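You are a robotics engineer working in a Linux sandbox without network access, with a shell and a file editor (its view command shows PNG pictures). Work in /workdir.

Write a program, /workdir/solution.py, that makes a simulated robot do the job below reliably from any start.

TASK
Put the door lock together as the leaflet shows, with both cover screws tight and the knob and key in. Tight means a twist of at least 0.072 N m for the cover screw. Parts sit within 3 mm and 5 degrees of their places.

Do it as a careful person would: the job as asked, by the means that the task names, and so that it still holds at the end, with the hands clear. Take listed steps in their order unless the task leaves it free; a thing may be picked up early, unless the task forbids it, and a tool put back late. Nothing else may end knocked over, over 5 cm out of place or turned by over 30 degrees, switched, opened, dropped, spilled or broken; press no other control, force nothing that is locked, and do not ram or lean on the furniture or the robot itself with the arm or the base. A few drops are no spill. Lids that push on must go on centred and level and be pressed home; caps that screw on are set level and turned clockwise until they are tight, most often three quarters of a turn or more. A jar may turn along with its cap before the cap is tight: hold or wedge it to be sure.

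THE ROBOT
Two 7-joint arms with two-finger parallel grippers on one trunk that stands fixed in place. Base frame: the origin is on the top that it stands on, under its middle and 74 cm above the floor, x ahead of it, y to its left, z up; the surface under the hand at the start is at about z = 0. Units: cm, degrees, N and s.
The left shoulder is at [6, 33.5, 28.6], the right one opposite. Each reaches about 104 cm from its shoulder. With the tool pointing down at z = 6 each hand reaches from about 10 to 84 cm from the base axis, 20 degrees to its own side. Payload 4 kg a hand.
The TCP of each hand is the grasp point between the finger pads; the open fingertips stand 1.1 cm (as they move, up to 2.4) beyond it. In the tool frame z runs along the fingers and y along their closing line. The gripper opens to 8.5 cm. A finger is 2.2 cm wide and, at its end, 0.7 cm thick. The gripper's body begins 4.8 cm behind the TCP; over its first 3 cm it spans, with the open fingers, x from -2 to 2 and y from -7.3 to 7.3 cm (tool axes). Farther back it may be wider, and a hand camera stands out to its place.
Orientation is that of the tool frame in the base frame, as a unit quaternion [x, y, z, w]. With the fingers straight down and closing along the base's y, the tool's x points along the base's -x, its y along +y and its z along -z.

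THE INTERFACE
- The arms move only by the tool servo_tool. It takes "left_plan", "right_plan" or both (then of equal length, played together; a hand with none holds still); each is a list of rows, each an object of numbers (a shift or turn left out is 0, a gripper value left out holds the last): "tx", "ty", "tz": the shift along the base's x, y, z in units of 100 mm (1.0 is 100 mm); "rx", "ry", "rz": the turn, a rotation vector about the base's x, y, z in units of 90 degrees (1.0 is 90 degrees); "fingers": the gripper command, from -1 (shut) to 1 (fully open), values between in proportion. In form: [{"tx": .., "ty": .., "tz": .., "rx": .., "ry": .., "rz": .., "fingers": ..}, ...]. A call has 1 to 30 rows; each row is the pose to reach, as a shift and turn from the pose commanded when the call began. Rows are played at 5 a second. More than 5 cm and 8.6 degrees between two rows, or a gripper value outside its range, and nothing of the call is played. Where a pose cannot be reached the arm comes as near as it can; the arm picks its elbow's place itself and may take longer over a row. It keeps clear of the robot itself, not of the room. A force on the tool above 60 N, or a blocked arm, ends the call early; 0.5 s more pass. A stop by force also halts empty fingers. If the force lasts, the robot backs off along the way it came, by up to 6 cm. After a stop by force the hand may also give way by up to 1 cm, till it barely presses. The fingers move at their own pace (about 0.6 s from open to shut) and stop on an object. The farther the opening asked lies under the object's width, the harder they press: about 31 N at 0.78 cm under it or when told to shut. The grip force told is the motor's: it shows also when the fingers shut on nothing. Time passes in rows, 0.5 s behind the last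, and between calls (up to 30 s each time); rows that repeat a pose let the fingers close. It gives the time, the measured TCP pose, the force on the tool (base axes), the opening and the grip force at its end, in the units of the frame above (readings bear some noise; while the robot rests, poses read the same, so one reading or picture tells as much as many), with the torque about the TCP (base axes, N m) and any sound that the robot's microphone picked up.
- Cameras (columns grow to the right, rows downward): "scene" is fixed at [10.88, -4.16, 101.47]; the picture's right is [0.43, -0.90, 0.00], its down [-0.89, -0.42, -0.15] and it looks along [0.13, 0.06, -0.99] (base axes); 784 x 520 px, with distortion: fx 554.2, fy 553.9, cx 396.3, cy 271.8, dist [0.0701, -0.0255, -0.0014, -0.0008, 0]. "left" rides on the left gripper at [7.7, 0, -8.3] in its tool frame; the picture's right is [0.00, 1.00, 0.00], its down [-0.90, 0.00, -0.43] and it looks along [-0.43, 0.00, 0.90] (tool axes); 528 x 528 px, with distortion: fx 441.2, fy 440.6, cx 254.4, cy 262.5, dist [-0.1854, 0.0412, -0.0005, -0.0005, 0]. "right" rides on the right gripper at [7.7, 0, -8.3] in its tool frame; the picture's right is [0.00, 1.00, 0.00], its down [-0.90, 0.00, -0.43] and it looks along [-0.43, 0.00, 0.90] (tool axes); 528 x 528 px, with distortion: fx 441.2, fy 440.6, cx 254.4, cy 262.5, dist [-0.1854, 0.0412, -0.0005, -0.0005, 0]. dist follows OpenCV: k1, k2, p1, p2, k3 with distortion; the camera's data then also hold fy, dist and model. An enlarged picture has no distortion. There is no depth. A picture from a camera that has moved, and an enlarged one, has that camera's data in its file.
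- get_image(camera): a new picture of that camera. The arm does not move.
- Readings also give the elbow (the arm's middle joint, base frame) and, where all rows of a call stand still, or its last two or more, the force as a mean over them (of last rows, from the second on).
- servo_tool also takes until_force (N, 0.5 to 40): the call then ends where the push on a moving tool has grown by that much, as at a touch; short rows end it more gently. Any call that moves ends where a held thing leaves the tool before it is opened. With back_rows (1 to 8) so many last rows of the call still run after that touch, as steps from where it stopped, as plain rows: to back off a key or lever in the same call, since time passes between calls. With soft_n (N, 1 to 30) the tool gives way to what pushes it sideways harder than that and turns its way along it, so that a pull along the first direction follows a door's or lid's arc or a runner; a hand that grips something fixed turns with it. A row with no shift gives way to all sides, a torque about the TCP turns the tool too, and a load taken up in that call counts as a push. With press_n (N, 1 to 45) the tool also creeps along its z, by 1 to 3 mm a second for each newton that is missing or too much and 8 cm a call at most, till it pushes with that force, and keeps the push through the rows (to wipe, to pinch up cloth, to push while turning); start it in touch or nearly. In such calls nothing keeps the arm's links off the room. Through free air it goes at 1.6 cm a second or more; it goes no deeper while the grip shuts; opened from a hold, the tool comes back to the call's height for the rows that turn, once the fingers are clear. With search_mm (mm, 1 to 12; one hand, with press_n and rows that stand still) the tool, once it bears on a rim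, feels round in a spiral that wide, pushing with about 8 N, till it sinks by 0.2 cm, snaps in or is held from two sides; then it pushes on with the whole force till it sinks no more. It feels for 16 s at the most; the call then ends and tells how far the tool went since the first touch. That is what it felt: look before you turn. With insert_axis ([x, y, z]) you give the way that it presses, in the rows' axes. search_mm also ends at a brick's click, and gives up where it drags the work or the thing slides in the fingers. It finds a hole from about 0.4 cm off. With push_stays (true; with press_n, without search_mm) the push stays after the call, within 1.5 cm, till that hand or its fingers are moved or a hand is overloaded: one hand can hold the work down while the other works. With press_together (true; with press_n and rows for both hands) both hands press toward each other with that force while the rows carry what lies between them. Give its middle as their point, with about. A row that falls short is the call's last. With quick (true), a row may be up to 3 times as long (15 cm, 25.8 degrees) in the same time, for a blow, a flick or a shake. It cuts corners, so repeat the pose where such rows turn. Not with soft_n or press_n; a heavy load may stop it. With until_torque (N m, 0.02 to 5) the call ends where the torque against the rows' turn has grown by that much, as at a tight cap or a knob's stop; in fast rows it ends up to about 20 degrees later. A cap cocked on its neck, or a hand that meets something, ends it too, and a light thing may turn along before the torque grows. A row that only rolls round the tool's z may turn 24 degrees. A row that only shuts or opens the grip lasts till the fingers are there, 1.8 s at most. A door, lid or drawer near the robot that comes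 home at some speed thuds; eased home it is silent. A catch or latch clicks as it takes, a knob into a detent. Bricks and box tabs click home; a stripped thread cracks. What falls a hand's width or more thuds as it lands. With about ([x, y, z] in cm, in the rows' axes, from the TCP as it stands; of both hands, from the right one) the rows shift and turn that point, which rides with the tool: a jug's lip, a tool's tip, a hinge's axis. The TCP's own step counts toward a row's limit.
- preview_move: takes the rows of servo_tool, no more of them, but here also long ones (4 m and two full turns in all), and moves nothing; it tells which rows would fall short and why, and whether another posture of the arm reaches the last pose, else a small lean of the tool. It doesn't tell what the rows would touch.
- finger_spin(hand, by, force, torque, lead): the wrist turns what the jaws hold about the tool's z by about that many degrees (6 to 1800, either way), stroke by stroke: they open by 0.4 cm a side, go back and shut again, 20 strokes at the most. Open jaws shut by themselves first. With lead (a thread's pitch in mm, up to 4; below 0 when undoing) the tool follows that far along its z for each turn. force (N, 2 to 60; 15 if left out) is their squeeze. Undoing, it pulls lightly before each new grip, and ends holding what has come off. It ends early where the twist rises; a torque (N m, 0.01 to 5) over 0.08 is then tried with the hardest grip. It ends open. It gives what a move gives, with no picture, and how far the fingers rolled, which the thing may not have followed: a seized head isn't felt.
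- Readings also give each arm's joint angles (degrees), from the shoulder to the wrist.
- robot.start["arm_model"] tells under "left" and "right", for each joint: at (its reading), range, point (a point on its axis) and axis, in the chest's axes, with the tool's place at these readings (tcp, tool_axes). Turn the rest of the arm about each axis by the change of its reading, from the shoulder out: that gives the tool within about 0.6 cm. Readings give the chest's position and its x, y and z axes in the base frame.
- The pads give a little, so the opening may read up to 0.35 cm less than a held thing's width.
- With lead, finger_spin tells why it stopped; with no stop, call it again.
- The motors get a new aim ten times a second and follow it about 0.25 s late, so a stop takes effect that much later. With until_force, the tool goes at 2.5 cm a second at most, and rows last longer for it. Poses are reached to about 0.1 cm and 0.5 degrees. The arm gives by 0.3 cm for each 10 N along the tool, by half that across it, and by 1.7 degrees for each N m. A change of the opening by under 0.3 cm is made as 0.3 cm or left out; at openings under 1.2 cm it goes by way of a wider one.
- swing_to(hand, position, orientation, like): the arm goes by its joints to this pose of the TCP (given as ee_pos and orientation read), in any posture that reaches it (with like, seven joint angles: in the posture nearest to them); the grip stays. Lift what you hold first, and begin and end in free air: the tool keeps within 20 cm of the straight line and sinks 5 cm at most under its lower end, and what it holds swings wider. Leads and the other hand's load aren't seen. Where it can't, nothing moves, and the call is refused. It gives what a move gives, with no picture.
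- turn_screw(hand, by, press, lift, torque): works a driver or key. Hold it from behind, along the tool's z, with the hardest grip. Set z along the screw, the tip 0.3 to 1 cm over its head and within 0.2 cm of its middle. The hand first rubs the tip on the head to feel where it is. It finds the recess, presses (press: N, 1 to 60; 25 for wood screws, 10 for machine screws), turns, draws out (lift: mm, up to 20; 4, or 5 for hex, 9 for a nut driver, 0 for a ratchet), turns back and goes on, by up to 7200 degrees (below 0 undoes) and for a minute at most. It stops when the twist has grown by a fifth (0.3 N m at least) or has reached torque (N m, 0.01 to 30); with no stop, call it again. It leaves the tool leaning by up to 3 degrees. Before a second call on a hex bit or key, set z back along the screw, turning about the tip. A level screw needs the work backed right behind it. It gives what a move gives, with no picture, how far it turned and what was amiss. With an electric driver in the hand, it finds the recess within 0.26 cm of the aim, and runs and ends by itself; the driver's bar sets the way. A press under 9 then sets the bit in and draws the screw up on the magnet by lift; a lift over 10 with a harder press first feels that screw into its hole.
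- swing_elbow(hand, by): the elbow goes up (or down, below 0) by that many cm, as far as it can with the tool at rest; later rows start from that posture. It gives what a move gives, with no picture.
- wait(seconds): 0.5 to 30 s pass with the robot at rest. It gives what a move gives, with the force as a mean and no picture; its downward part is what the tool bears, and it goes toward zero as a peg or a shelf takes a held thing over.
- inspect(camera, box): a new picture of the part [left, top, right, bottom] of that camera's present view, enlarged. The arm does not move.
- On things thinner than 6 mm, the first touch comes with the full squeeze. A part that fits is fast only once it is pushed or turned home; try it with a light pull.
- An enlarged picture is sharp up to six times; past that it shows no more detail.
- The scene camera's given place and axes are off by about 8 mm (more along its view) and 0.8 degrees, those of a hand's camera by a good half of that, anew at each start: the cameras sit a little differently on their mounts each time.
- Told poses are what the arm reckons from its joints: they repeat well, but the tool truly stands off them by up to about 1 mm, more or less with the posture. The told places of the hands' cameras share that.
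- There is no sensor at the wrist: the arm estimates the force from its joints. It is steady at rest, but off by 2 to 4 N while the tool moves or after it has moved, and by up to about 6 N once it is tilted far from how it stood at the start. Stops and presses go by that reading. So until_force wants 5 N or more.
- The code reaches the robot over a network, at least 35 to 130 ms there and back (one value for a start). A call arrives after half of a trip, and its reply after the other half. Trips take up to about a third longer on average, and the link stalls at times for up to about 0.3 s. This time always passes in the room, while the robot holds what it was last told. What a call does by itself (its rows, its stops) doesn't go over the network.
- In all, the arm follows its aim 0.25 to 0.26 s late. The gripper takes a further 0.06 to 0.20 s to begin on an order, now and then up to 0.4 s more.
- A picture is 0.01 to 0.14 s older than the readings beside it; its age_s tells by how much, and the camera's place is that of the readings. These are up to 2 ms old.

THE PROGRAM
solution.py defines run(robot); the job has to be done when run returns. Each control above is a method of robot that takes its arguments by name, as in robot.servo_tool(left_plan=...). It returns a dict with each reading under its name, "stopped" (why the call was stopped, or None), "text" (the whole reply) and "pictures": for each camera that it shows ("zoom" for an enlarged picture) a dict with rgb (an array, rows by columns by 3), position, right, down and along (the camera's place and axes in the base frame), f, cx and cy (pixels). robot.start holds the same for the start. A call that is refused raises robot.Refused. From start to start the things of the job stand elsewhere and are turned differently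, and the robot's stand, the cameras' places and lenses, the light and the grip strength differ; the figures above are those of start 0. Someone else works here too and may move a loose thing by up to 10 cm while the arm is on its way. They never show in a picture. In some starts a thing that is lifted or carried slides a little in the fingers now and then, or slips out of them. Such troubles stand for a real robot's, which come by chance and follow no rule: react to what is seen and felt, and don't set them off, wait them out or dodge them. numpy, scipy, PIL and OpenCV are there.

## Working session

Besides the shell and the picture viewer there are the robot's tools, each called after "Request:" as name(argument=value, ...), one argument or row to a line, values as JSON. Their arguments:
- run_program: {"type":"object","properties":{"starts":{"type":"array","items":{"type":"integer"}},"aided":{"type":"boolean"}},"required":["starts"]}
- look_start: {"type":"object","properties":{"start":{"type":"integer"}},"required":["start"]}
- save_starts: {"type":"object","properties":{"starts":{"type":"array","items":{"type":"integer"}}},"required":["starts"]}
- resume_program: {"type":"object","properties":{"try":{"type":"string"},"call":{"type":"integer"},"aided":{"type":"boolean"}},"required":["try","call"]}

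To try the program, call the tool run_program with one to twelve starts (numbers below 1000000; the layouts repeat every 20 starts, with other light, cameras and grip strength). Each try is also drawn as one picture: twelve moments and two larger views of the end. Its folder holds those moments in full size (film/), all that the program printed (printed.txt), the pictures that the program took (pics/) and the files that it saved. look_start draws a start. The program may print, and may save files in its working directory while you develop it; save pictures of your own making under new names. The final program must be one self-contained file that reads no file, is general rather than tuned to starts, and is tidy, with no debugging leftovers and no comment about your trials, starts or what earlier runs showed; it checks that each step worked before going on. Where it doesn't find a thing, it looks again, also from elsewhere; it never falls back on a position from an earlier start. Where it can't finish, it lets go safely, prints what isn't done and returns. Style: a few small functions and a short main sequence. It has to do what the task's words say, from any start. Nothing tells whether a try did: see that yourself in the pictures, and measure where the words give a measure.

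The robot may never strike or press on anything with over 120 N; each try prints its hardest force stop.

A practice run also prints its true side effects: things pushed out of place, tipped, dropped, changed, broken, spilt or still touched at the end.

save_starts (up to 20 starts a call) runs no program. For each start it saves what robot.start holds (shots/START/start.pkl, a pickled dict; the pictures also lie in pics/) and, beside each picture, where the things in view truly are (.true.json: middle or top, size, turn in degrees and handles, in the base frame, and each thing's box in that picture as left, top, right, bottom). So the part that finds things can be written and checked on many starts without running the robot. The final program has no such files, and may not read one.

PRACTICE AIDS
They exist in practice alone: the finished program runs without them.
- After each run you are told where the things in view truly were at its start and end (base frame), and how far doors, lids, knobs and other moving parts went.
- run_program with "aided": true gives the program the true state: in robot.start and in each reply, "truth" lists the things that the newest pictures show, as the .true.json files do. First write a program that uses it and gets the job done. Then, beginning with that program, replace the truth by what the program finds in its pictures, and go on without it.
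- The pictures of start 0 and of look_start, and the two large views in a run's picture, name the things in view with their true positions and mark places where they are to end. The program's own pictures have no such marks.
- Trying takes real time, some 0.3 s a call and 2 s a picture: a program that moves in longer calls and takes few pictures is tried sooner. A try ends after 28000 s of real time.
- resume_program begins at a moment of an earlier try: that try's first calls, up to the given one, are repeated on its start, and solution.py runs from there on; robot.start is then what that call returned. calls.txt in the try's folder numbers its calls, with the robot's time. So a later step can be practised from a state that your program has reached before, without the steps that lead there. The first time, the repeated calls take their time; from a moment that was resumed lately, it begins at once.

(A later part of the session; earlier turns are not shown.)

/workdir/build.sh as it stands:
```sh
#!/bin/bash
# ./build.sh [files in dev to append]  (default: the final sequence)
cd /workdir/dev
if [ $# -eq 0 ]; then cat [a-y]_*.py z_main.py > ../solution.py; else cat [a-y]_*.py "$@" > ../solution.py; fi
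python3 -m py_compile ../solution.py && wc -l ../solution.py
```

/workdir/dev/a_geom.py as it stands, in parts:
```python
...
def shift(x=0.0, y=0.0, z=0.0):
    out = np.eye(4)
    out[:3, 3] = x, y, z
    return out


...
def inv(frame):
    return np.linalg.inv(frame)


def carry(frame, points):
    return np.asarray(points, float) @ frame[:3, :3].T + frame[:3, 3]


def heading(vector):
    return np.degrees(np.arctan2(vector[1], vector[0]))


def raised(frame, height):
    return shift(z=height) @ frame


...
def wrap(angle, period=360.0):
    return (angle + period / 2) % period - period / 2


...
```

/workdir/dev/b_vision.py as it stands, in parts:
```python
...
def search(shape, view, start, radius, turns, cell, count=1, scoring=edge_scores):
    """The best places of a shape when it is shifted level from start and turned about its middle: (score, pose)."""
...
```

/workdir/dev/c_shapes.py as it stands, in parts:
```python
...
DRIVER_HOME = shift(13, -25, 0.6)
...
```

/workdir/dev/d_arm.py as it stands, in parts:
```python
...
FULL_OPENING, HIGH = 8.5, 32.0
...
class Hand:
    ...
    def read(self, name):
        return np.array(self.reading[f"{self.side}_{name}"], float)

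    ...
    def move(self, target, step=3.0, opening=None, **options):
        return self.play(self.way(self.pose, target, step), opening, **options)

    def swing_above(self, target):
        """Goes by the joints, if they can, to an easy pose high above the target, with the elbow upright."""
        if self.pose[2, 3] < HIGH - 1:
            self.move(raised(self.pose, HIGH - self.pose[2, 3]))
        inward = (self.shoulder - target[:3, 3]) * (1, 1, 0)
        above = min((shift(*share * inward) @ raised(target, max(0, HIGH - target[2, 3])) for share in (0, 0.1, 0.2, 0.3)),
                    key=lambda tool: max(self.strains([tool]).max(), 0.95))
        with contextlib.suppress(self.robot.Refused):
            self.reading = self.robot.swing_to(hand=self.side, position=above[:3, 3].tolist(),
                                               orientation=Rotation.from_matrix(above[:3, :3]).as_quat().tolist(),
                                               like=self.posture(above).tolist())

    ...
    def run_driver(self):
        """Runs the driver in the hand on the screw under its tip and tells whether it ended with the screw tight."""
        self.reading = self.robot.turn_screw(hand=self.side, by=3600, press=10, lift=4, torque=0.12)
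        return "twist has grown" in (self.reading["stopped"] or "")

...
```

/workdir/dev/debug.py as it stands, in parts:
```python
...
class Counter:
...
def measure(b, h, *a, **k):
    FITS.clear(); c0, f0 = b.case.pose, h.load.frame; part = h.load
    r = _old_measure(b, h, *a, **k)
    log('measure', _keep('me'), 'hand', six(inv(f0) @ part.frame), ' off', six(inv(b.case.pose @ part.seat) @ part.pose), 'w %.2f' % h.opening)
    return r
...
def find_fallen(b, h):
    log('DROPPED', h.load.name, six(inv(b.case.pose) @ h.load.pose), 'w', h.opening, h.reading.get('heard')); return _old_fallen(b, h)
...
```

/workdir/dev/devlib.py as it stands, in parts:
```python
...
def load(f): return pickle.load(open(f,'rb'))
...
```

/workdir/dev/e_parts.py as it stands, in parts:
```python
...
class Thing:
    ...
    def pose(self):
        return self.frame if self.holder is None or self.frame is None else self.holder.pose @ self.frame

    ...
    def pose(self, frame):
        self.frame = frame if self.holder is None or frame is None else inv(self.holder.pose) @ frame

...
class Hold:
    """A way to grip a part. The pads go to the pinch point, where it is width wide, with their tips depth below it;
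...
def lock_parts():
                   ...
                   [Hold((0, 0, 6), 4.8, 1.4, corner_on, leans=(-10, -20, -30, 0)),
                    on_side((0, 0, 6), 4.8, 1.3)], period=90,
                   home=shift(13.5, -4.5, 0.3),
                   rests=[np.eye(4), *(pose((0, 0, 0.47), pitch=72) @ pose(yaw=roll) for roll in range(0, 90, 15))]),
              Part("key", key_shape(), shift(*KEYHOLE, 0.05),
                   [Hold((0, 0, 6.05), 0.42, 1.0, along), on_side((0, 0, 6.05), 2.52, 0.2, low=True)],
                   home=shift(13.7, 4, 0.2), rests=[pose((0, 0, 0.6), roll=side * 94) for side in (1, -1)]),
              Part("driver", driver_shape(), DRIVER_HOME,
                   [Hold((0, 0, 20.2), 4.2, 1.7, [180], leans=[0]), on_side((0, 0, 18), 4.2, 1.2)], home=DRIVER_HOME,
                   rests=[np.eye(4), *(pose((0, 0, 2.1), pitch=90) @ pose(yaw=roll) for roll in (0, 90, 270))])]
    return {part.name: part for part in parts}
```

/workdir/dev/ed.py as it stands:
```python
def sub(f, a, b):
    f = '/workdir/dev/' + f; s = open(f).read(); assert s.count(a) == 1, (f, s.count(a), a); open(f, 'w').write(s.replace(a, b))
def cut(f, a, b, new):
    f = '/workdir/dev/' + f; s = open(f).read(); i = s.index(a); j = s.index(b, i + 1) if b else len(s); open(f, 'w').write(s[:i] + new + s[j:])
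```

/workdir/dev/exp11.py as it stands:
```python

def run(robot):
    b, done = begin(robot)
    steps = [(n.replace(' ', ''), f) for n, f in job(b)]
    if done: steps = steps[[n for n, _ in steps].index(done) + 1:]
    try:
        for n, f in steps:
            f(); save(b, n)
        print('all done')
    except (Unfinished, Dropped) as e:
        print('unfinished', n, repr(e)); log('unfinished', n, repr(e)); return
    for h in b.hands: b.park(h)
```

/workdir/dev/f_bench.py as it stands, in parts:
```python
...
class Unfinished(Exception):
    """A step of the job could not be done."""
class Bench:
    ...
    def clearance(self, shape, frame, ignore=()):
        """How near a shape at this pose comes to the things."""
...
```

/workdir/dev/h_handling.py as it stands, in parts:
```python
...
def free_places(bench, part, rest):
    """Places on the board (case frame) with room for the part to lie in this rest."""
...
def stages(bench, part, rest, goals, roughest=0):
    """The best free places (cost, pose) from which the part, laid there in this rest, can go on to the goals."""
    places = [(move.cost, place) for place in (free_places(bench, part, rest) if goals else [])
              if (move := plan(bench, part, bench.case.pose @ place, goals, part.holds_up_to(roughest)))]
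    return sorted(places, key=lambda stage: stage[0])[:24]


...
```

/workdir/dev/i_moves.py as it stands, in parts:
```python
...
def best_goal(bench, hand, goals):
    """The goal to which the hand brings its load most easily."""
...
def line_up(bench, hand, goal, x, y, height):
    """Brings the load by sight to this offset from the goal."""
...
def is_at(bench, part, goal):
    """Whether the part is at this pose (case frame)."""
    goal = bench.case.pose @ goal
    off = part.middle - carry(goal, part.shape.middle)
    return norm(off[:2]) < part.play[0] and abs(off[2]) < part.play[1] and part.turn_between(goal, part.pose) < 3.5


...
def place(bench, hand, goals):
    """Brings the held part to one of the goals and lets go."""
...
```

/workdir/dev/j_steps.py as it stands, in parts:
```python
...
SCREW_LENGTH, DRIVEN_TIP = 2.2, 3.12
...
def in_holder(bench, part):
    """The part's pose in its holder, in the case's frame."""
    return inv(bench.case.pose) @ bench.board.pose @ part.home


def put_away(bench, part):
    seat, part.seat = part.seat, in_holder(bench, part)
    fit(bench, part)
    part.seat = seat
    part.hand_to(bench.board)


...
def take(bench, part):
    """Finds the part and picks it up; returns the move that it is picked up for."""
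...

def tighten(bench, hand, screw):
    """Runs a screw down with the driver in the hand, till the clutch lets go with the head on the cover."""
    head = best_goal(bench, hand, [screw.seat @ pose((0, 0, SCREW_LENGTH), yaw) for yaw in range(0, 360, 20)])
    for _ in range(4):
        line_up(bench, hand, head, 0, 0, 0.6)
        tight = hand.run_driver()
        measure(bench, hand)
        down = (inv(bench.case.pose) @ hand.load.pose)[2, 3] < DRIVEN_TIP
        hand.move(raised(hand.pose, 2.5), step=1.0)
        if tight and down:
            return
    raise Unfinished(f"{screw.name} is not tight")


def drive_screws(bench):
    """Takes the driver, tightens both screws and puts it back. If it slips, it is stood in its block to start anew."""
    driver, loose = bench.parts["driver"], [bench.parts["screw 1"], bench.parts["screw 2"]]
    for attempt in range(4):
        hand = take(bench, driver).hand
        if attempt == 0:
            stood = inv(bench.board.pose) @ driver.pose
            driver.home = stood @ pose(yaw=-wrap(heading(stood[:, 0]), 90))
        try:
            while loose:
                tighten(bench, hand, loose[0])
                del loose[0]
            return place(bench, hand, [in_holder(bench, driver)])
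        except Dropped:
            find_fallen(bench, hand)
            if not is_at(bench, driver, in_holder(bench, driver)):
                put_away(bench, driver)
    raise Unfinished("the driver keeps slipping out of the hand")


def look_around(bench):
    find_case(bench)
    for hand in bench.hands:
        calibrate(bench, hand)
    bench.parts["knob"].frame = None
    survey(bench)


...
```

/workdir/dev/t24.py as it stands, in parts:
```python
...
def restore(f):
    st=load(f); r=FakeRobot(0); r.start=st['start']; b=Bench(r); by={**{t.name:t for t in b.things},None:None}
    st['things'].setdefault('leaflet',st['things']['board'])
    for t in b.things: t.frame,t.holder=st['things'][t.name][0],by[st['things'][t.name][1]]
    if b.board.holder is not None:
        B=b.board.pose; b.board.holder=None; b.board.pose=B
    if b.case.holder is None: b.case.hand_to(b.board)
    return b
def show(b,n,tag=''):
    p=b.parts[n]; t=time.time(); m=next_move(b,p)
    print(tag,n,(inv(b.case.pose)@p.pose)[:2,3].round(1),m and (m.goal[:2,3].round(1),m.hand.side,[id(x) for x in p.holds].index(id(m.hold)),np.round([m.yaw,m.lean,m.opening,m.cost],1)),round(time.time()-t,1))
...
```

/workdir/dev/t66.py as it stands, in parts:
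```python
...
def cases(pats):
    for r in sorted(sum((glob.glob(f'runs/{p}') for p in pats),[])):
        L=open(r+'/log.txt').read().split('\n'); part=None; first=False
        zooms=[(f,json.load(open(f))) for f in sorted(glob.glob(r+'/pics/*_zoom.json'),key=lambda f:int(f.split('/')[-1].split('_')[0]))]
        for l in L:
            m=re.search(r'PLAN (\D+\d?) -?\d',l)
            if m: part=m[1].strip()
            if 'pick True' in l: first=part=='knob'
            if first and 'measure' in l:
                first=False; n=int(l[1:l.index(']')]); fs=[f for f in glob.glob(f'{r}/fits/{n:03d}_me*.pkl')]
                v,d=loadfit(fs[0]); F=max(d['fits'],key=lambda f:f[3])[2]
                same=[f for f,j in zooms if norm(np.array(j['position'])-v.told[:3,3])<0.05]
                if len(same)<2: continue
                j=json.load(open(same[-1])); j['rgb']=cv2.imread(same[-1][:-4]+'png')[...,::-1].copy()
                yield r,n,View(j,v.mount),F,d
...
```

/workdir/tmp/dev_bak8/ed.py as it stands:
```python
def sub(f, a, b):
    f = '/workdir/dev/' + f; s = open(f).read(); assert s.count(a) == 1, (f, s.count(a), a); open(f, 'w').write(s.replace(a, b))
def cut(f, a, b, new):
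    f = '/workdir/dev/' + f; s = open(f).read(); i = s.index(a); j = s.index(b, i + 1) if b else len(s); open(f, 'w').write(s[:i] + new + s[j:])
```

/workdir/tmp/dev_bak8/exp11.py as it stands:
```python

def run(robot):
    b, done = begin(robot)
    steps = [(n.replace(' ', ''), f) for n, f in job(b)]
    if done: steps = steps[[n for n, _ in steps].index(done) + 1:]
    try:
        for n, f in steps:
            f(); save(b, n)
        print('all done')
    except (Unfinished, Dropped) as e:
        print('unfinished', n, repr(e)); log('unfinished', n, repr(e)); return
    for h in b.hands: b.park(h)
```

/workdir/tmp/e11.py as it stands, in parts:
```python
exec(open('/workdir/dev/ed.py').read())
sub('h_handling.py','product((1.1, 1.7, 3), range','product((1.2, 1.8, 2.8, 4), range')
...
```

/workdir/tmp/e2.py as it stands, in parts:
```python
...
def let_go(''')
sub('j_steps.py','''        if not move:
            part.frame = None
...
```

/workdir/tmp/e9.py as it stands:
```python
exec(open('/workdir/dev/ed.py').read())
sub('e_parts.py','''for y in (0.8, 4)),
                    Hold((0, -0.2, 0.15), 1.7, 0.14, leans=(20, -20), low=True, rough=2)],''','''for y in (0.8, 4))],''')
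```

```bash
cd /workdir && ./build.sh && awk 'length>120{print FILENAME":"FNR": "length}' solution.py; python3 - <<'E'
import re,ast
s=open('solution.py').read(); t=ast.parse(s)
names=[n.name for n in ast.walk(t) if isinstance(n,(ast.FunctionDef,ast.ClassDef))]
for n in t.body:
    if isinstance(n,ast.Assign):
        for x in ast.walk(n.targets[0]):
            if isinstance(x,ast.Name): names.append(x.id)
    if isinstance(n,(ast.Import,ast.ImportFrom)): names+= [a.asname or a.name for a in n.names]
print([n for n in names if len(re.findall(r'\b'+n+r'\b',s))<2])
attrs=set(re.findall(r'self\.(\w+)',s)); print([a for a in attrs if len(re.findall(r'\.'+a+r'\b',s))<2])
E
sed -n 1,94p dev/a_geom.py; sed -n 1,59p dev/d_arm.py
```

```text
1958 ../solution.py
solution.py:796: 123
['angle_between', 'run']
['yaws', 'yaw', 'count', 'lean', 'least_tilt', 'inset']
import contextlib
import copy
import dataclasses
import functools
import itertools
import re

import cv2
import numpy as np
from scipy.ndimage import median_filter
from scipy.optimize import least_squares
from scipy.spatial import ConvexHull
from scipy.spatial.transform import Rotation


# ---------------------------------------------------------------- poses (4 x 4, cm and degrees)

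def pose(at=(0, 0, 0), yaw=0.0, pitch=0.0, roll=0.0):
    angles = np.radians([yaw, pitch, roll])
    (cy, cp, cr), (sy, sp, sr) = np.cos(angles), np.sin(angles)
    return np.array([[cy * cp, cy * sp * sr - sy * cr, cy * sp * cr + sy * sr, at[0]],
                     [sy * cp, sy * sp * sr + cy * cr, sy * sp * cr - cy * sr, at[1]],
                     [-sp, cp * sr, cp * cr, at[2]], [0, 0, 0, 1]])


def shift(x=0.0, y=0.0, z=0.0):
    out = np.eye(4)
    out[:3, 3] = x, y, z
    return out


def motion(six):
    """The pose made of a shift and a rotation vector."""
    out = shift(*six[:3])
    out[:3, :3] = cv2.Rodrigues(np.radians(np.asarray(six[3:6], float)))[0]
    return out


def as_six(frame):
    return np.r_[frame[:3, 3], Rotation.from_matrix(frame[:3, :3]).as_rotvec(degrees=True)]


def inv(frame):
    return np.linalg.inv(frame)


def carry(frame, points):
    return np.asarray(points, float) @ frame[:3, :3].T + frame[:3, 3]


def heading(vector):
    return np.degrees(np.arctan2(vector[1], vector[0]))


def raised(frame, height):
    return shift(z=height) @ frame


def tilt_of(frame):
    return np.degrees(np.arccos(np.clip(frame[2, 2], -1, 1)))


def angle_between(frame, other):
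    return norm(as_six(inv(frame) @ other)[3:])


def tipped(frame, other):
    """The angle by which a thing is tipped over between two poses."""
    return tilt_of(other @ inv(frame))


def wrap(angle, period=360.0):
    return (angle + period / 2) % period - period / 2


def norm(vector):
    return np.linalg.norm(vector, axis=-1)


# ---------------------------------------------------------------- shapes

def rectangle(x0, x1, y0, y1):
    return [(x0, y0), (x1, y0), (x1, y1), (x0, y1)]


def circle(x, y, radius, sides=24):
    turn = np.linspace(0, 2 * np.pi, sides, endpoint=False)
    return np.c_[x + radius * np.cos(turn), y + radius * np.sin(turn)]


def level(corners, z):
    return np.c_[np.asarray(corners, float), np.full(len(corners), z)]




# ---------------------------------------------------------------- the arms

DOWN = pose(pitch=180)
FULL_OPENING, HIGH = 8.5, 32.0
UPPER_ARM, FOREARM, WRIST = 42.1, 31.4, 31.0
EASY_ANGLES = np.array([0, 35, 0, 80, 0, 60, 0])
EASY_SPANS = np.array([150, 50, 150, 61, 115, 52, 155])


def fingertip(opening):
    """How far the fingertips stand beyond the TCP."""
    return np.sqrt(32.5 - (opening / 2 - 0.6) ** 2) - 3.28


@functools.cache
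def gripper_shape(opening, with_wrist=True):
    shape, tip = Shape(0.5), fingertip(opening)
    for side in (-1, 1):
        inner = side * opening / 2
        shape.slab(rectangle(-1.1, 1.1, inner, inner + side * 0.7), tip - 3.75, tip)
        shape.slab(rectangle(-1.1, 1.1, inner + side * 0.7, inner + side * 1.3), tip - 3.75, tip - 0.6)
        shape.solid(np.r_[level(rectangle(-1.4, 1.4, inner, inner + side * 1.6), tip - 3.6),
                          level(rectangle(-2, 2, inner, inner + side * 3.1), tip - 5.5),
                          level(rectangle(-2, 2, side * 2, side * 7.3), -7.8)])
    shape.spacing = 1.5
    shape.slab(rectangle(-2, 2, -4.3, 4.3), -9, -4.8)
    if with_wrist:
        shape.slab(rectangle(-5.7, 10, -2, 2), -12, -7.5)
        shape.slab(rectangle(0, 7.5, -4.5, 4.5), -16, -13)
        shape.slab(circle(0, 0, 4.4, 10), -WRIST, -7.8)
        shape.solid(np.r_[level(circle(0, 0, 5, 10), 8 - WRIST), level(circle(0, 0, 10, 10), -WRIST),
                          level(circle(0, 0, 6, 10), -8 - WRIST)])
    return shape


def yaw_and_lean(tool):
    """An orientation as a turn about the vertical from DOWN and a lean (rotation vector) on top of that."""
    _, _, z, w = Rotation.from_matrix((tool @ DOWN)[:3, :3]).as_quat()
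    yaw = np.degrees(2 * np.arctan2(z, w))
    return yaw, as_six(pose(yaw=-yaw) @ tool @ DOWN)[3:]


class Dropped(Exception):
    """The thing in a hand has left it."""


class Hand:
    """One arm with its gripper and camera."""

    def __init__(self, robot, side):
        self.robot, self.side, self.reading = robot, side, robot.start
        arm = robot.start["arm_model"][side]
        self.shoulder = np.add(robot.start["chest position"], arm["point"][1])
        self.sign = 1 if side == "left" else -1
        self.lens = View(robot.start["pictures"][side])
        self.told_mount = inv(self.pose) @ self.lens.told
        self.mount, self.board_pose, self.load, self.hold = np.eye(4), None, None, None
```

```bash
cd /workdir && python3 - <<'E'
exec(open('/workdir/dev/ed.py').read())
cut('a_geom.py','def angle_between','def tipped','')
sub('d_arm.py','''        inward = (self.shoulder - target[:3, 3]) * (1, 1, 0)
        above = min((shift(*share * inward) @ raised(target, max(0, HIGH - target[2, 3])) for share in (0, 0.1, 0.2, 0.3)),
''','''        inward, high = (self.shoulder - target[:3, 3]) * (1, 1, 0), raised(target, max(0, HIGH - target[2, 3]))
        above = min((shift(*share * inward) @ high for share in (0, 0.1, 0.2, 0.3)),
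''')
import re,glob,collections
P=collections.Counter(); D=collections.defaultdict(list)
for f in sorted(glob.glob('runs/*/log.txt')):
    part=None; delib=False; n0=0
    for l in open(f):
        m=re.search(r'PLAN (\D+\d?) -?\d',l)
        if m: part=m[1].strip().rstrip(' 123')
        if 'pick True' in l: P[part]+=1; delib=False; n0=int(l[1:l.index(']')])
        if 'LETTING' in l: delib=True; P[part]-=1
        if 'DROPPED' in l and not delib: D[part].append(f.split('/')[1].replace('_start','/')+'+%d'%(int(l[1:l.index(']')])-n0))
for p in P: print(p,P[p],len(D[p]),*D[p])
E
```

```text
None 10 0
lever 226 9 033/2+1 033/7+1 033/7+1 035/11+1 037/13+2 037/13+2 037/13+2 037/13+2 050/70+2
screw 218 6 023/6+1 024/6+34 043/13+2 048/41+108 050/72+2 050/73+2
driver 43 1 047/17+4
knob 46 1 048/45+2
key 47 1 048/41+2
dead bolt 85 7 030/7+1 030/7+1 036/11+2 036/15+2 038/7+2 043/13+101 048/44+2
follower 69 4 038/10+2 043/13+2 048/47+2 050/70+2
latch 68 1 048/44+2
cover 61 1 043/11+2
```

```bash
cd /workdir && cat dev/exp17.py; sed -n '/^def driver_shape/,/^def /p' dev/c_shapes.py; sed -n '/^def board_shape/,/^def /p' dev/c_shapes.py; grep -n "DRIVER_HOME =" dev/*.py; grep -h "===== screw2" runs/050_*/log.txt; cat dev/t57.py
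```

```text
"""dev only: lets the driver fall once on its way to the lock"""
_old_play = Hand.play
ARMED = [float(open('/workdir/drops.txt').read())]
def _play(h, poses, opening=None, **o):
    if ARMED and h.load and h.load.name == 'driver':
        for i, T in enumerate(poses):
            if norm((T - B[0].board.pose @ DRIVER_HOME)[:2, 3]) > ARMED[0]:
                ARMED.clear(); _old_play(h, poses[:i + 1]); load, h.load = h.load, None
                _old_play(h, [h.pose] * 3, 6.5); _old_play(h, [h.pose] * 3, 0); h.load = load
                raise Dropped('on purpose')
    return _old_play(h, poses, opening, **o)
Hand.play = _play
def driver_shape():
    """The electric driver, with the tip of its bit at the origin."""
    shape = Shape(0.2)
    corners = rectangle(-1.42, 1.42, -1.42, 1.42)
    for corner, following in itertools.pairwise(corners + corners[:1]):
        shape.tube((*corner, 11.85), (*corner, 21.32), 0.68)
        for z in (11.85, 21.32):
            shape.tube((*corner, z), (*following, z), 0.68)
    waist = rectangle(-2.07, 2.07, -1.42, 1.42) + rectangle(-1.42, 1.42, -2.07, 2.07)
    shape.solid(np.r_[level(corners, 11.25), level(waist, 11.85), level(waist, 21.32), level(corners, 21.98)])
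    shape.loop(rectangle(-0.52, 0.52, -0.125, 0.125), 22)
    shape.loop(rectangle(-0.125, 0.125, -0.52, 0.52), 22)
    shape.post(0, 0, 1.4, 8.6, 11.2)
    shape.loop(rectangle(-3.05, 2.1, -0.39, 0.39), 9.8)
    shape.slab(rectangle(-3.05, 2.1, -0.39, 0.39), 9.8, 10.6)
    shape.post(0, 0, 0.3, 0.6, 8.6, rims=[0.6])
    shape.slab(circle(0, 0, 0.1, 4), 0, 0.6)
    return shape


def board_shape():
def board_shape():
    """The table and the board around the case, with its chocks, rests and holders and the spare screwdriver."""
    shape = Shape(1.5)
    blocks = [(-13.5, 18.5, -42, 42, 0), (-6.75, -5.55, -4, 4, 1), (5.55, 6.75, -4, 4, 1), (-3, 3, -8.75, -7.55, 1),
              (-0.7, 1.1, 7.55, 8.75, 1), (11.5, 15.5, -6.5, -2.5, 3.5), (11.85, 15.06, 2.5, 5.5, 2.7),
              (9.5, 16.5, -30.25, -19.75, 7), (3.9, 6.1, -19.1, -16.9, 1.26), (3.9, 6.1, -14.6, -12.4, 1.26),
              (-10.1, -1.9, -15.6, -14.4, 1.2), (-10.1, -1.9, -24.6, -23.4, 1.2), (6.1, 6.9, 18.6, 19.4, 0.7),
              (-11.5, 0, -36.7, -33.3, 3.2), (0, 10.2, -35.4, -34.6, 1.6), (-40, 40, -60, 60, -1)]
    blocks += [(x - 0.6, x + 0.6, 29.9, 35.5, 0.8) for x in (-8, -1.8, 4.4)]
    for *sides, top in blocks:
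        shape.slab(rectangle(*sides), -3, top)
    return shape


def leaflet_shape():
dev/c_shapes.py:9:DRIVER_HOME = shift(13, -25, 0.6)
[378] ===== screw2 t 565.9
[363] ===== screw2 t 585.8
[481] ===== screw2 t 863.7
[436] ===== screw2 t 633.1
[433] ===== screw2 t 704.4
[417] ===== screw2 t 713.6
[433] ===== screw2 t 753.8
[338] ===== screw2 t 482.0
import sys,os; sys.argv=['x']
exec(open('/workdir/dev/t24.py').read().rsplit("if __name__",1)[0])
exec(open('/workdir/vf.py').read().split("if __name__")[0].replace("exec(open('/workdir/dev/devlib.py').read())",""))
b=restore('runs/043_start17/state_screw2.pkl'); p=b.parts['driver']; p.frame=None
for n in (389,383,394,399,438):
    v,d=loadfit(f'runs/047_start17/fits/{n}_ex0.pkl'); b.case.pose=d['case']; b.look=lambda *a:v
    SHP={id(s):n for n,s in SH.items()}; v.screens=[(({t.name:t.shape for t in b.things}.get(SHP.get(id(s)),s)),q,m) for s,q,m in v.screens]
    F,s=examine(b,b.hands[0],p,d['fits'][1][1],1.0)
    print(n,None if F is None else as_six(inv(b.case.pose)@F).round(2),round(s,2))
    if n==389: G=F
p.pose=G
seat,p.seat=p.seat,in_holder(b,p)
show(b,'driver')
```

```bash
cd /workdir && python3 - <<'E'
exec(open('/workdir/dev/ed.py').read())
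sub('e_parts.py','''                   [Hold((0, 0, 20.2), 4.2, 1.7, [180], leans=[0]), on_side((0, 0, 18), 4.2, 1.2)], home=DRIVER_HOME,
''','''                   [Hold((0, 0, 20.2), 4.2, 1.7, [180], leans=[0]), on_side((0, 0, 18), 4.2, 1.2),
                    *(on_side((0, 0, z), 4.2, 0.8, rough=True) for z in (15, 19))], home=DRIVER_HOME,
''')
E
./build.sh; cat > dev/t68.py <<'E'
import sys,os; S=sys.argv[1:]; sys.argv=['x']
exec(open('/workdir/dev/t24.py').read().rsplit("if __name__",1)[0])
rng=np.random.default_rng(1)
for s in S:
    b=restore(f'runs/050_start{s}/state_screw2.pkl'); p=b.parts['driver']; p.seat=in_holder(b,p); k=0
    goals=[(0,g) for g in p.goals()]
    for rest in p.rests[1:]:
        t=time.time(); F=list(free_places(b,p,rest)); st=stages(b,p,rest,goals); print(s,len(F),len(st),[round(c,1) for c,_ in st[:3]],round(time.time()-t,1))
    while k<4:
        F=b.case.pose@pose((rng.uniform(-10,18),rng.uniform(-28,25),0),rng.uniform(0,360))@shift(-16,0,0)@p.rests[1+rng.integers(3)]
        if b.clearance(p.shape,raised(F,0.2),[p])<0: continue
        p.pose=F; k+=1; print('  at',carry(inv(b.case.pose)@F,(0,0,16)).round(1),end=' '); show(b,'driver')
E
python3 dev/t68.py 66 69 72
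```

```text
1955 ../solution.py
66 20 2 [np.float64(2.4), np.float64(3.0)] 0.7
66 21 5 [np.float64(1.7), np.float64(1.9), np.float64(1.9)] 1.3
66 23 3 [np.float64(2.2), np.float64(2.2), np.float64(2.3)] 1.5
  at [ 4.3 22.4  2.1]  driver [-5.5  9.8] (array([-14.1,  30.4]), 'right', 1, array([230.7,   0. ,   5.8,   3.5])) 1.4
  at [-5.5 23.4  2.1]  driver [10.4 25. ] (array([ 3.2, 15.2]), 'left', 1, array([-175.4,  -20. ,    5.8,    4. ])) 0.6
  at [ 7.5 13.2  2.1]  driver [19.6 23.6] (array([ 13.4, -24.7]), 'left', 1, array([-140.5,   50.1,    5.8,    2.9])) 0.1
  at [13.9 17.6  2.1]  driver [ 2.5 28.9] (array([ 3.2, 15.2]), 'left', 1, array([134.4,   0. ,   5.8,   4.1])) 0.6
69 20 4 [np.float64(2.1), np.float64(2.3), np.float64(2.3)] 1.0
69 21 3 [np.float64(1.7), np.float64(1.9), np.float64(1.9)] 1.4
69 22 3 [np.float64(2.1), np.float64(2.1), np.float64(2.1)] 1.3
  at [ 7.9 14.7  2.1]  driver [-7.7 18.3] (array([-13.8,  30.8]), 'right', 1, array([165.8,   0. ,   5.8,   3.4])) 0.9
  at [15.7 15.8  2.1]  driver [ 3.7 26.4] (array([-13.8,  30.8]), 'right', 1, array([137.7,   0. ,   5.8,   3.4])) 1.1
  at [11.7 13.9  2.1]  driver [10.8 29.9] (array([13. , 14.5]), 'right', 1, array([-87.8,   0. ,   5.8,   3.5])) 1.3
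  at [-6.5 10.9  2.1]  driver [-12.6  -3.9] (array([-14.1,  30.4]), 'right', 1, array([246.5,   0. ,   5.8,   3.4])) 1.2
72 20 1 [np.float64(2.7)] 1.1
72 19 6 [np.float64(2.2), np.float64(2.4), np.float64(2.5)] 1.6
72 21 2 [np.float64(2.7), np.float64(3.0)] 1.2
  at [-3.5 16.6  2.1]  driver [8.8 6.4] (array([ 13.1, -24.9]), 'right', 1, array([140. ,  49.9,   5.8,   2.5])) 0.0
  at [-4.4 24.4  2.1]  driver [-5.2 40.4] (array([10.1,  6.6]), 'right', 1, array([-87.4,   0. ,   5.8,   4. ])) 1.1
  at [-4.1 20.   2.1]  driver [-20.1  18.3] (array([ 13.1, -24.9]), 'right', 1, array([ 5.7, 50.1,  5.8,  3. ])) 0.1
  at [ 7.  14.7  2.1]  driver [17.9 26.4] (array([ 13.1, -24.9]), 'left', 1, array([-133.5,   49.9,    5.1,    2.3])) 0.1
```

```bash
cd /workdir && echo /workdir/runs/050_start75/state_screw2.pkl > resume.txt && echo 8 > drops.txt && ./build.sh debug.py exp17.py exp11.py
```

```text
2056 ../solution.py
```

Request:
resume_program(
  try="050_start75",
  call=338,
)

```text
start 75: the program ran to its end; ended at 962 s after 154 calls; force stops 0; side effects: lock tools power is still touched; picture: runs/051_start75/film.png
truly, at the start (base frame, cm): dead bolt middle [23.7, 14.0, 1.9], turned 13.0 degrees; lock lever middle [26.0, 26.2, 2.0], turned -90.0 degrees; lock lever middle [32.2, 26.2, 2.0], turned -90.0 degrees; lock lever middle [38.4, 26.2, 2.0], turned -90.0 degrees; latch follower middle [32.8, 33.8, 2.2], turned -109.0 degrees; spring latch middle [38.2, 15.2, 1.9], turned 88.0 degrees; lock cover middle [28.0, -26.0, 2.9], turned -90.0 degrees; door knob middle [49.5, -19.7, 4.8], turned -108.0 degrees; door key middle [47.7, -2.5, 4.8], turned -90.0 degrees; cover screw middle [36.3, -23.9, 1.3], turned 24.0 degrees; cover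 screw middle [36.6, 6.2, 1.3], turned 53.0 degrees; lock case middle [34.0, -6.5, 2.5], turned -90.0 degrees; lock work board middle [36.5, -6.5, 2.3], turned -90.0 degrees; electric cross screwdriver middle [46.9, -31.5, 16.9], turned -90.0 degrees; way bar (green end pushed in: it drives in; red: o middle [46.4, -31.5, 11.8], slid to 0.5 (shut -0.5, open 0.5); lock leaflet middle [63.7, -6.5, 13.3], turned -90.0 degrees
truly, at the end (base frame, cm): dead bolt middle [31.5, -2.5, 2.3], turned -89.0 degrees; lock lever middle [31.6, -4.9, 2.0], turned -89.0 degrees; latch follower middle [36.5, -9.2, 2.3], turned -89.0 degrees; spring latch middle [36.4, -4.2, 2.3], turned -89.0 degrees; lock cover middle [34.0, -6.5, 4.0], turned -89.0 degrees; door knob middle [49.5, -19.7, 4.8], turned -108.0 degrees; door key middle [47.7, -2.5, 4.8], turned -90.0 degrees; cover screw middle [31.1, -12.3, 3.3], turned 28.0 degrees; cover screw middle [33.9, -1.9, 3.3], turned 51.0 degrees; electric cross screwdriver middle [33.8, -2.0, 22.3], turned 91.0 degrees; way bar (green end pushed in: it drives in; red: o middle [33.3, -2.0, 17.2], slid to -0.5 (shut -0.5, open 0.5); electric cross screwdriver shaft middle [33.8, -2.0, 11.9], turned to 12562.1 degrees (shut 0.0, open 360.0); lock case middle [34.0, -6.5, 2.5], turned -89.0 degrees; lock work board middle [36.5, -6.5, 2.3], turned -90.0 degrees; lock leaflet middle [63.7, -6.5, 13.3], turned -90.0 degrees; tool block middle [46.9, -31.3, 4.5], turned -90.0 degrees
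truly, parts that move: way bar (green end pushed in: it drives in; red: o slides from -5 (shut) to 5 (open) mm: 5 at the start, -5 to 5 on the way, -5 at the end; electric cross screwdriver shaft turns from 0 (shut) to 360 (open) degrees: -0.1 at the start, -0.1 to 12562.1 on the way, 12562.1 at the end
unfinished tightening Unfinished('screw 1 is not tight')
```

```bash
cd /workdir && grep -v "STOP servo\| reg \|creep -0.3" runs/051_start75/log.txt | cut -c1-140 | awk '!/NO$/ || (++c%4==1)' | head -90
```

```text
[338] PLAN driver 13.17 -24.98 0.65 | -0.1 -0.1 0.4 -> [ 13. -25.] right hold 0 [180.1   0.    5.8   1.5]
[346] examine driver r 0.82 0.84 13.20 -24.89 0.80 | -0.2 -0.2 0.1 0.84
[348] examine driver r 0.89 0.90 13.27 -24.92 0.78 | -0.2 -0.2 0.2 0.90
[350] creep 3.96 True left [ 0.04 -0.06 -0.01] F [0.2 0.8 2. ]
[351] shut 4.2 24.6
[351] pick True w [1.33, 4.2]
[355] DROPPED driver 12.27 -16.84 8.78 | -0.2 -0.2 0.2 w 0.0 None
[362] examine driver r 0.13 (4: 0.34) 0.08 13.27 -24.97 0.78 | -0.2 -0.2 0.4 NO
[363] examine driver r 0.63 (8: 0.63) 0.49 13.53 -14.47 2.96 | -123.1 11.1 119.1 0.63
[364] examine driver r 0.71 (8: 0.71) 0.57 13.70 -14.41 2.11 | 63.8 -77.4 -77.2 0.64
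[365] examine driver r 0.64 (8: 0.64) 0.58 13.92 -14.56 2.84 | -74.3 -62.1 59.9 0.64
[366] examine driver r 0.59 (8: 0.66) 0.62 14.17 -14.68 2.62 | 63.6 -77.7 -77.5 0.63
[368] examine driver r 0.65 (8: 0.67) 0.58 13.69 -14.41 2.09 | 63.8 -77.4 -77.2 0.64
[372] examine driver r 0.77 (8: 0.77) 0.54 13.84 -14.68 3.34 | -76.7 -62.9 59.3 0.77
[372] PLAN driver 13.84 -14.68 3.34 | -76.7 -62.9 59.3 -> [12.  23.5] right hold 2 [167.9 -10.    5.1   4.3]
[377] examine driver r 0.73 (8: 0.73) 0.49 13.81 -14.67 3.68 | -77.5 -63.4 59.3 0.73
[379] examine driver r 0.55 (8: 0.55) 0.37 13.85 -14.58 3.51 | -78.0 -62.7 61.2 0.55
[381] creep 3.70 True left [ 0.04 -0.05  0.02] F [-0.4  0.   2.6]
[382] shut 4.2 24.8
[382] pick True w [1.33, 4.2]
[385] creep 1.80 False left [-0.07  0.01  0.37] F [ 0.8 -0.7 -1. ]
[387] PLAN driver 11.92 23.45 2.09 | -69.5 -69.2 69.2 -> [ 13.3 -25. ] right hold 1 [179.3  49.8   5.8   2.2]
[392] examine driver r 0.76 (4: 0.80) 0.77 11.95 23.50 2.08 | 69.2 -69.5 -69.3 0.80
[392] pick False w [1.33, 5.84]
[392] PLAN driver 11.95 23.50 2.08 | 69.2 -69.5 -69.3 -> [ 13.3 -25. ] right hold 1 [179.2  50.2   5.8   1.9]
[395] examine driver r 0.78 (4: 0.78) 0.74 11.96 23.50 2.07 | 69.2 -69.5 -69.3 0.78
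[397] examine driver r 0.80 (4: 0.80) 0.75 11.98 23.41 2.11 | -127.2 0.4 127.1 0.78
[397] pick False w [1.33, 5.84]
[397] PLAN driver 11.98 23.41 2.11 | -127.2 0.4 127.1 -> [ 3.2 15.2] left hold 1 [179.1 -20.    5.8   4. ]
[405] examine driver l 0.83 (4: 0.87) 0.87 12.03 23.48 2.12 | -69.6 -69.0 68.9 0.87
[405] pick False w [5.84, 5.84]
[405] PLAN driver 12.03 23.48 2.12 | -69.6 -69.0 68.9 -> [ 13.3 -25. ] right hold 1 [179.3  49.9   5.8   2.2]
[413] examine driver r 0.75 (4: 0.83) 0.80 11.94 23.52 2.09 | 69.2 -69.5 -69.3 0.83
[413] pick False w [5.84, 5.84]
[413] PLAN driver 11.94 23.52 2.09 | 69.2 -69.5 -69.3 -> [ 13.3 -25. ] right hold 1 [179.3  50.1   5.8   1.9]
[416] examine driver r 0.77 (4: 0.78) 0.75 11.94 23.50 2.10 | 69.2 -69.5 -69.4 0.78
[418] examine driver r 0.80 (4: 0.80) 0.76 11.91 23.44 2.07 | 69.2 -69.5 -69.4 0.80
[420] creep 3.89 True left [-0.05 -0.01  0.01] F [-1.5 -0.2  2.1]
[421] shut 4.2 24.7
[421] pick True w [5.84, 4.2]
[425] measure 0.70 (5: 0.85) 0.84 hand -0.13 -0.19 -0.18 | -1.0 0.3 -0.3  off -0.04 -0.13 7.81 | -0.9 0.2 -0.1 w 4.20
[427] measure 0.85 0.86 hand -0.04 -0.05 0.02 | -0.1 0.0 0.1  off -0.01 -0.17 6.48 | -0.4 -0.1 -0.1 w 4.20
[430] creep 6.65 True left [-0.07  0.02  0.02] F [-0.9  0.  -1.2]
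[431] measure 0.87 0.87 hand 0.11 -0.06 -0.04 | -0.2 -0.3 0.2  off 0.05 0.03 -0.13 | 0.1 -0.4 0.2 w 4.20
[434] examine driver r 0.94 0.91 13.26 -25.09 0.70 | -0.1 -0.2 0.0 0.91
[434] PLAN driver 13.27 -24.97 0.78 | -0.2 -0.2 0.4 -> [ 13. -25.] right hold 0 [179.8   0.    5.8   1.5]
[439] examine driver r 0.82 (4: 0.82) 0.47 13.15 -24.69 0.80 | 1.1 -0.1 0.4 0.82
[441] examine driver r 0.94 (4: 0.94) 0.48 13.16 -24.67 0.73 | 1.1 -0.0 0.4 0.94
[443] creep 3.96 True left [-0.03  0.05  0.02] F [ 1.8 -0.3  1. ]
[444] shut 4.2 24.9
[444] pick True w [5.84, 4.2]
[448] measure 0.78 0.92 hand -0.05 -0.02 0.10 | -0.1 0.1 -0.3  off -12.98 29.39 4.91 | -0.4 0.2 -0.2 w 4.20
[451] measure 0.93 0.93 hand 0.01 -0.06 -0.04 | -0.1 0.0 0.1  off -13.03 29.49 3.42 | -0.0 0.1 -0.1 w 4.20
[453]   STOP turn_screw the twist has grown
[453] driver True the twist has grown click, click
[455] measure 0.94 0.95 hand -0.02 -0.02 0.00 | -0.0 0.0 -1.1  off -13.10 29.55 2.80 | 0.5 0.1 -6.9 w 4.23
[460] measure 0.92 0.92 hand -0.08 -0.03 -0.02 | -0.1 0.1 -0.1  off -13.02 29.51 4.97 | 0.0 0.1 -0.3 w 4.23
[463] measure 0.93 0.92 hand 0.05 0.06 0.03 | 0.1 -0.1 -0.1  off -12.93 29.44 3.33 | 0.1 0.1 0.0 w 4.23
[465]   STOP turn_screw the bit has found no recess
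[465] driver False the bit has found no recess None
[467] measure 0.94 0.94 hand 0.04 0.06 0.06 | 0.2 -0.1 0.4  off -13.09 29.58 2.85 | 0.5 -0.5 0.4 w 4.20
[472] measure 0.78 0.91 hand -0.07 -0.02 -0.06 | -0.1 0.3 0.1  off -13.05 29.46 4.83 | -0.3 0.1 0.3 w 4.20
[475] measure 0.78 (5: 0.94) 0.94 hand -0.08 -0.10 -0.11 | -0.1 0.2 0.5  off -12.93 29.59 3.38 | -0.2 0.1 0.2 w 4.20
[477]   STOP turn_screw the bit has found no recess
[477] driver False the bit has found no recess None
[479] measure 0.75 0.91 hand 0.09 0.16 0.09 | 0.3 -0.5 -0.2  off -13.18 29.59 2.95 | 1.1 -0.4 0.2 w 4.20
[484] measure 0.96 0.96 hand -0.01 -0.03 -0.01 | -0.1 0.2 -0.0  off -12.91 29.39 4.87 | -0.0 0.0 -0.2 w 4.20
[487] measure 0.93 0.93 hand 0.06 -0.01 0.02 | -0.0 -0.1 0.1  off -13.01 29.45 3.37 | -0.0 0.0 -0.1 w 4.20
[489]   STOP turn_screw the bit has found no recess
[489] driver False the bit has found no recess None
[491] measure 0.91 0.91 hand -0.12 -0.03 -0.03 | -0.1 0.3 0.1  off -13.19 29.57 2.96 | 0.2 -0.0 0.5 w 4.20
[492] unfinished tightening Unfinished('screw 1 is not tight')
```

View /workdir/runs/051_start75/film.png

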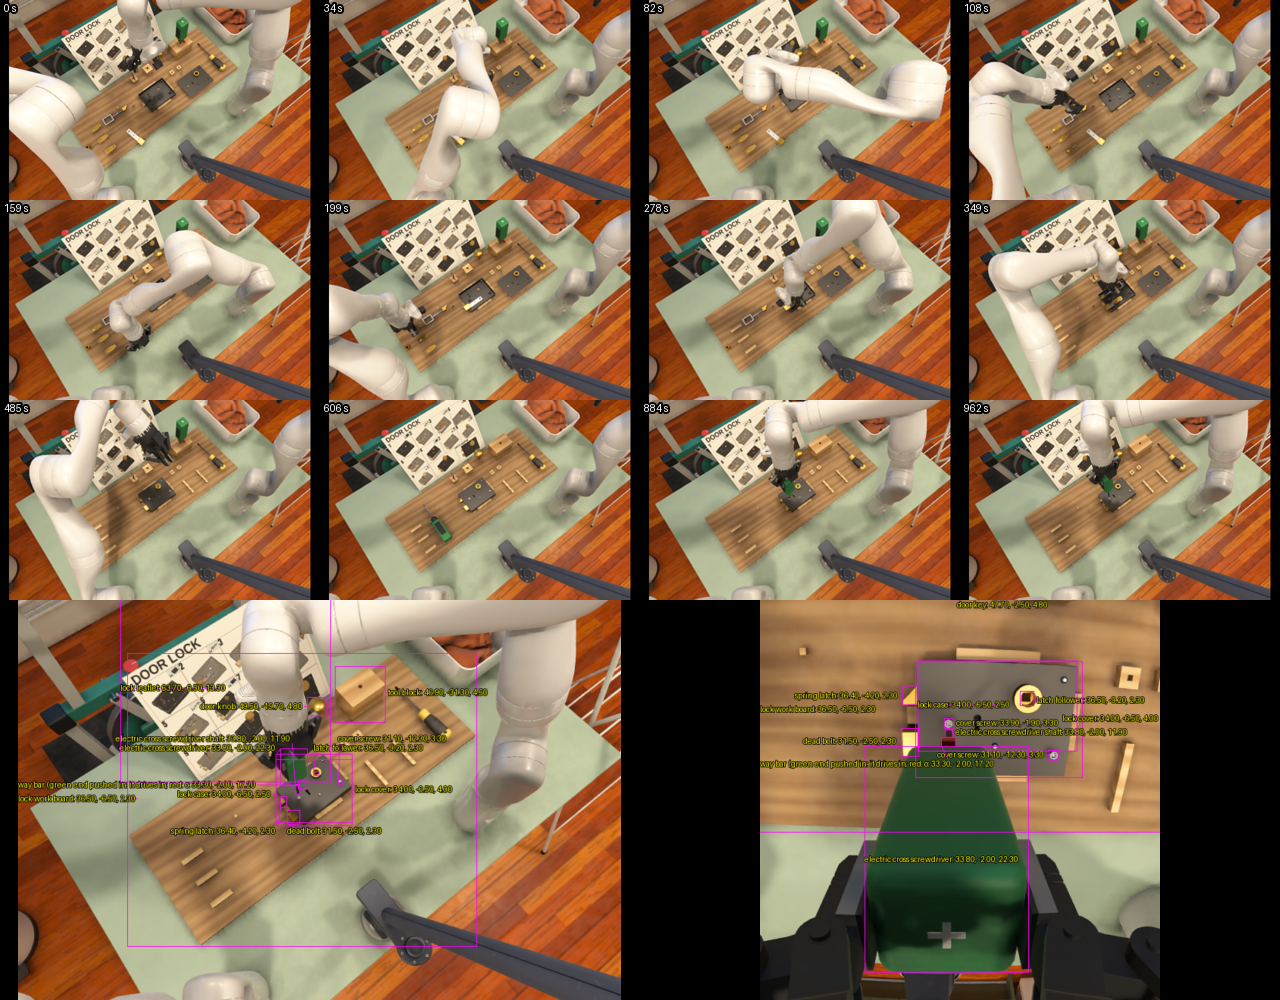

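```bash
cd /workdir && python3 - <<'E'
exec(open('/workdir/dev/ed.py').read())
cut('j_steps.py','def tighten','def look_around','''def tighten(bench, hand, screw):
    """Runs a screw down with the driver in the hand. Tells whether the clutch let go with the head on the cover."""
    head = best_goal(bench, hand, [screw.seat @ pose((0, 0, SCREW_LENGTH), yaw) for yaw in range(0, 360, 20)])
    for _ in range(4):
        line_up(bench, hand, head, 0, 0, 0.6)
        tight = hand.run_driver()
        measure(bench, hand)
        down = (inv(bench.case.pose) @ hand.load.pose)[2, 3] < DRIVEN_TIP
        hand.move(raised(hand.pose, 2.5), step=1.0)
        if tight and down:
            return True
    return False


def drive_screws(bench):
    """Takes the driver, tightens both screws and puts it back. If it slips, it is stood in its block to start anew."""
    driver, loose = bench.parts["driver"], [bench.parts["screw 1"], bench.parts["screw 2"]]
    for attempt in range(4):
        hand = take(bench, driver).hand
        if attempt == 0:
            stood = inv(bench.board.pose) @ driver.pose
            driver.home = stood @ pose(yaw=-wrap(heading(stood[:, 0]), 90))
        try:
            while loose and tighten(bench, hand, loose[0]):
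                del loose[0]
            place(bench, hand, [in_holder(bench, driver)])
            break
        except Dropped:
            find_fallen(bench, hand)
            if not is_at(bench, driver, in_holder(bench, driver)):
                put_away(bench, driver)
    if loose:
        raise Unfinished(f"{loose[0].name} is not tight")


''')
E
./build.sh debug.py exp11.py
```

```text
2045 ../solution.py
```

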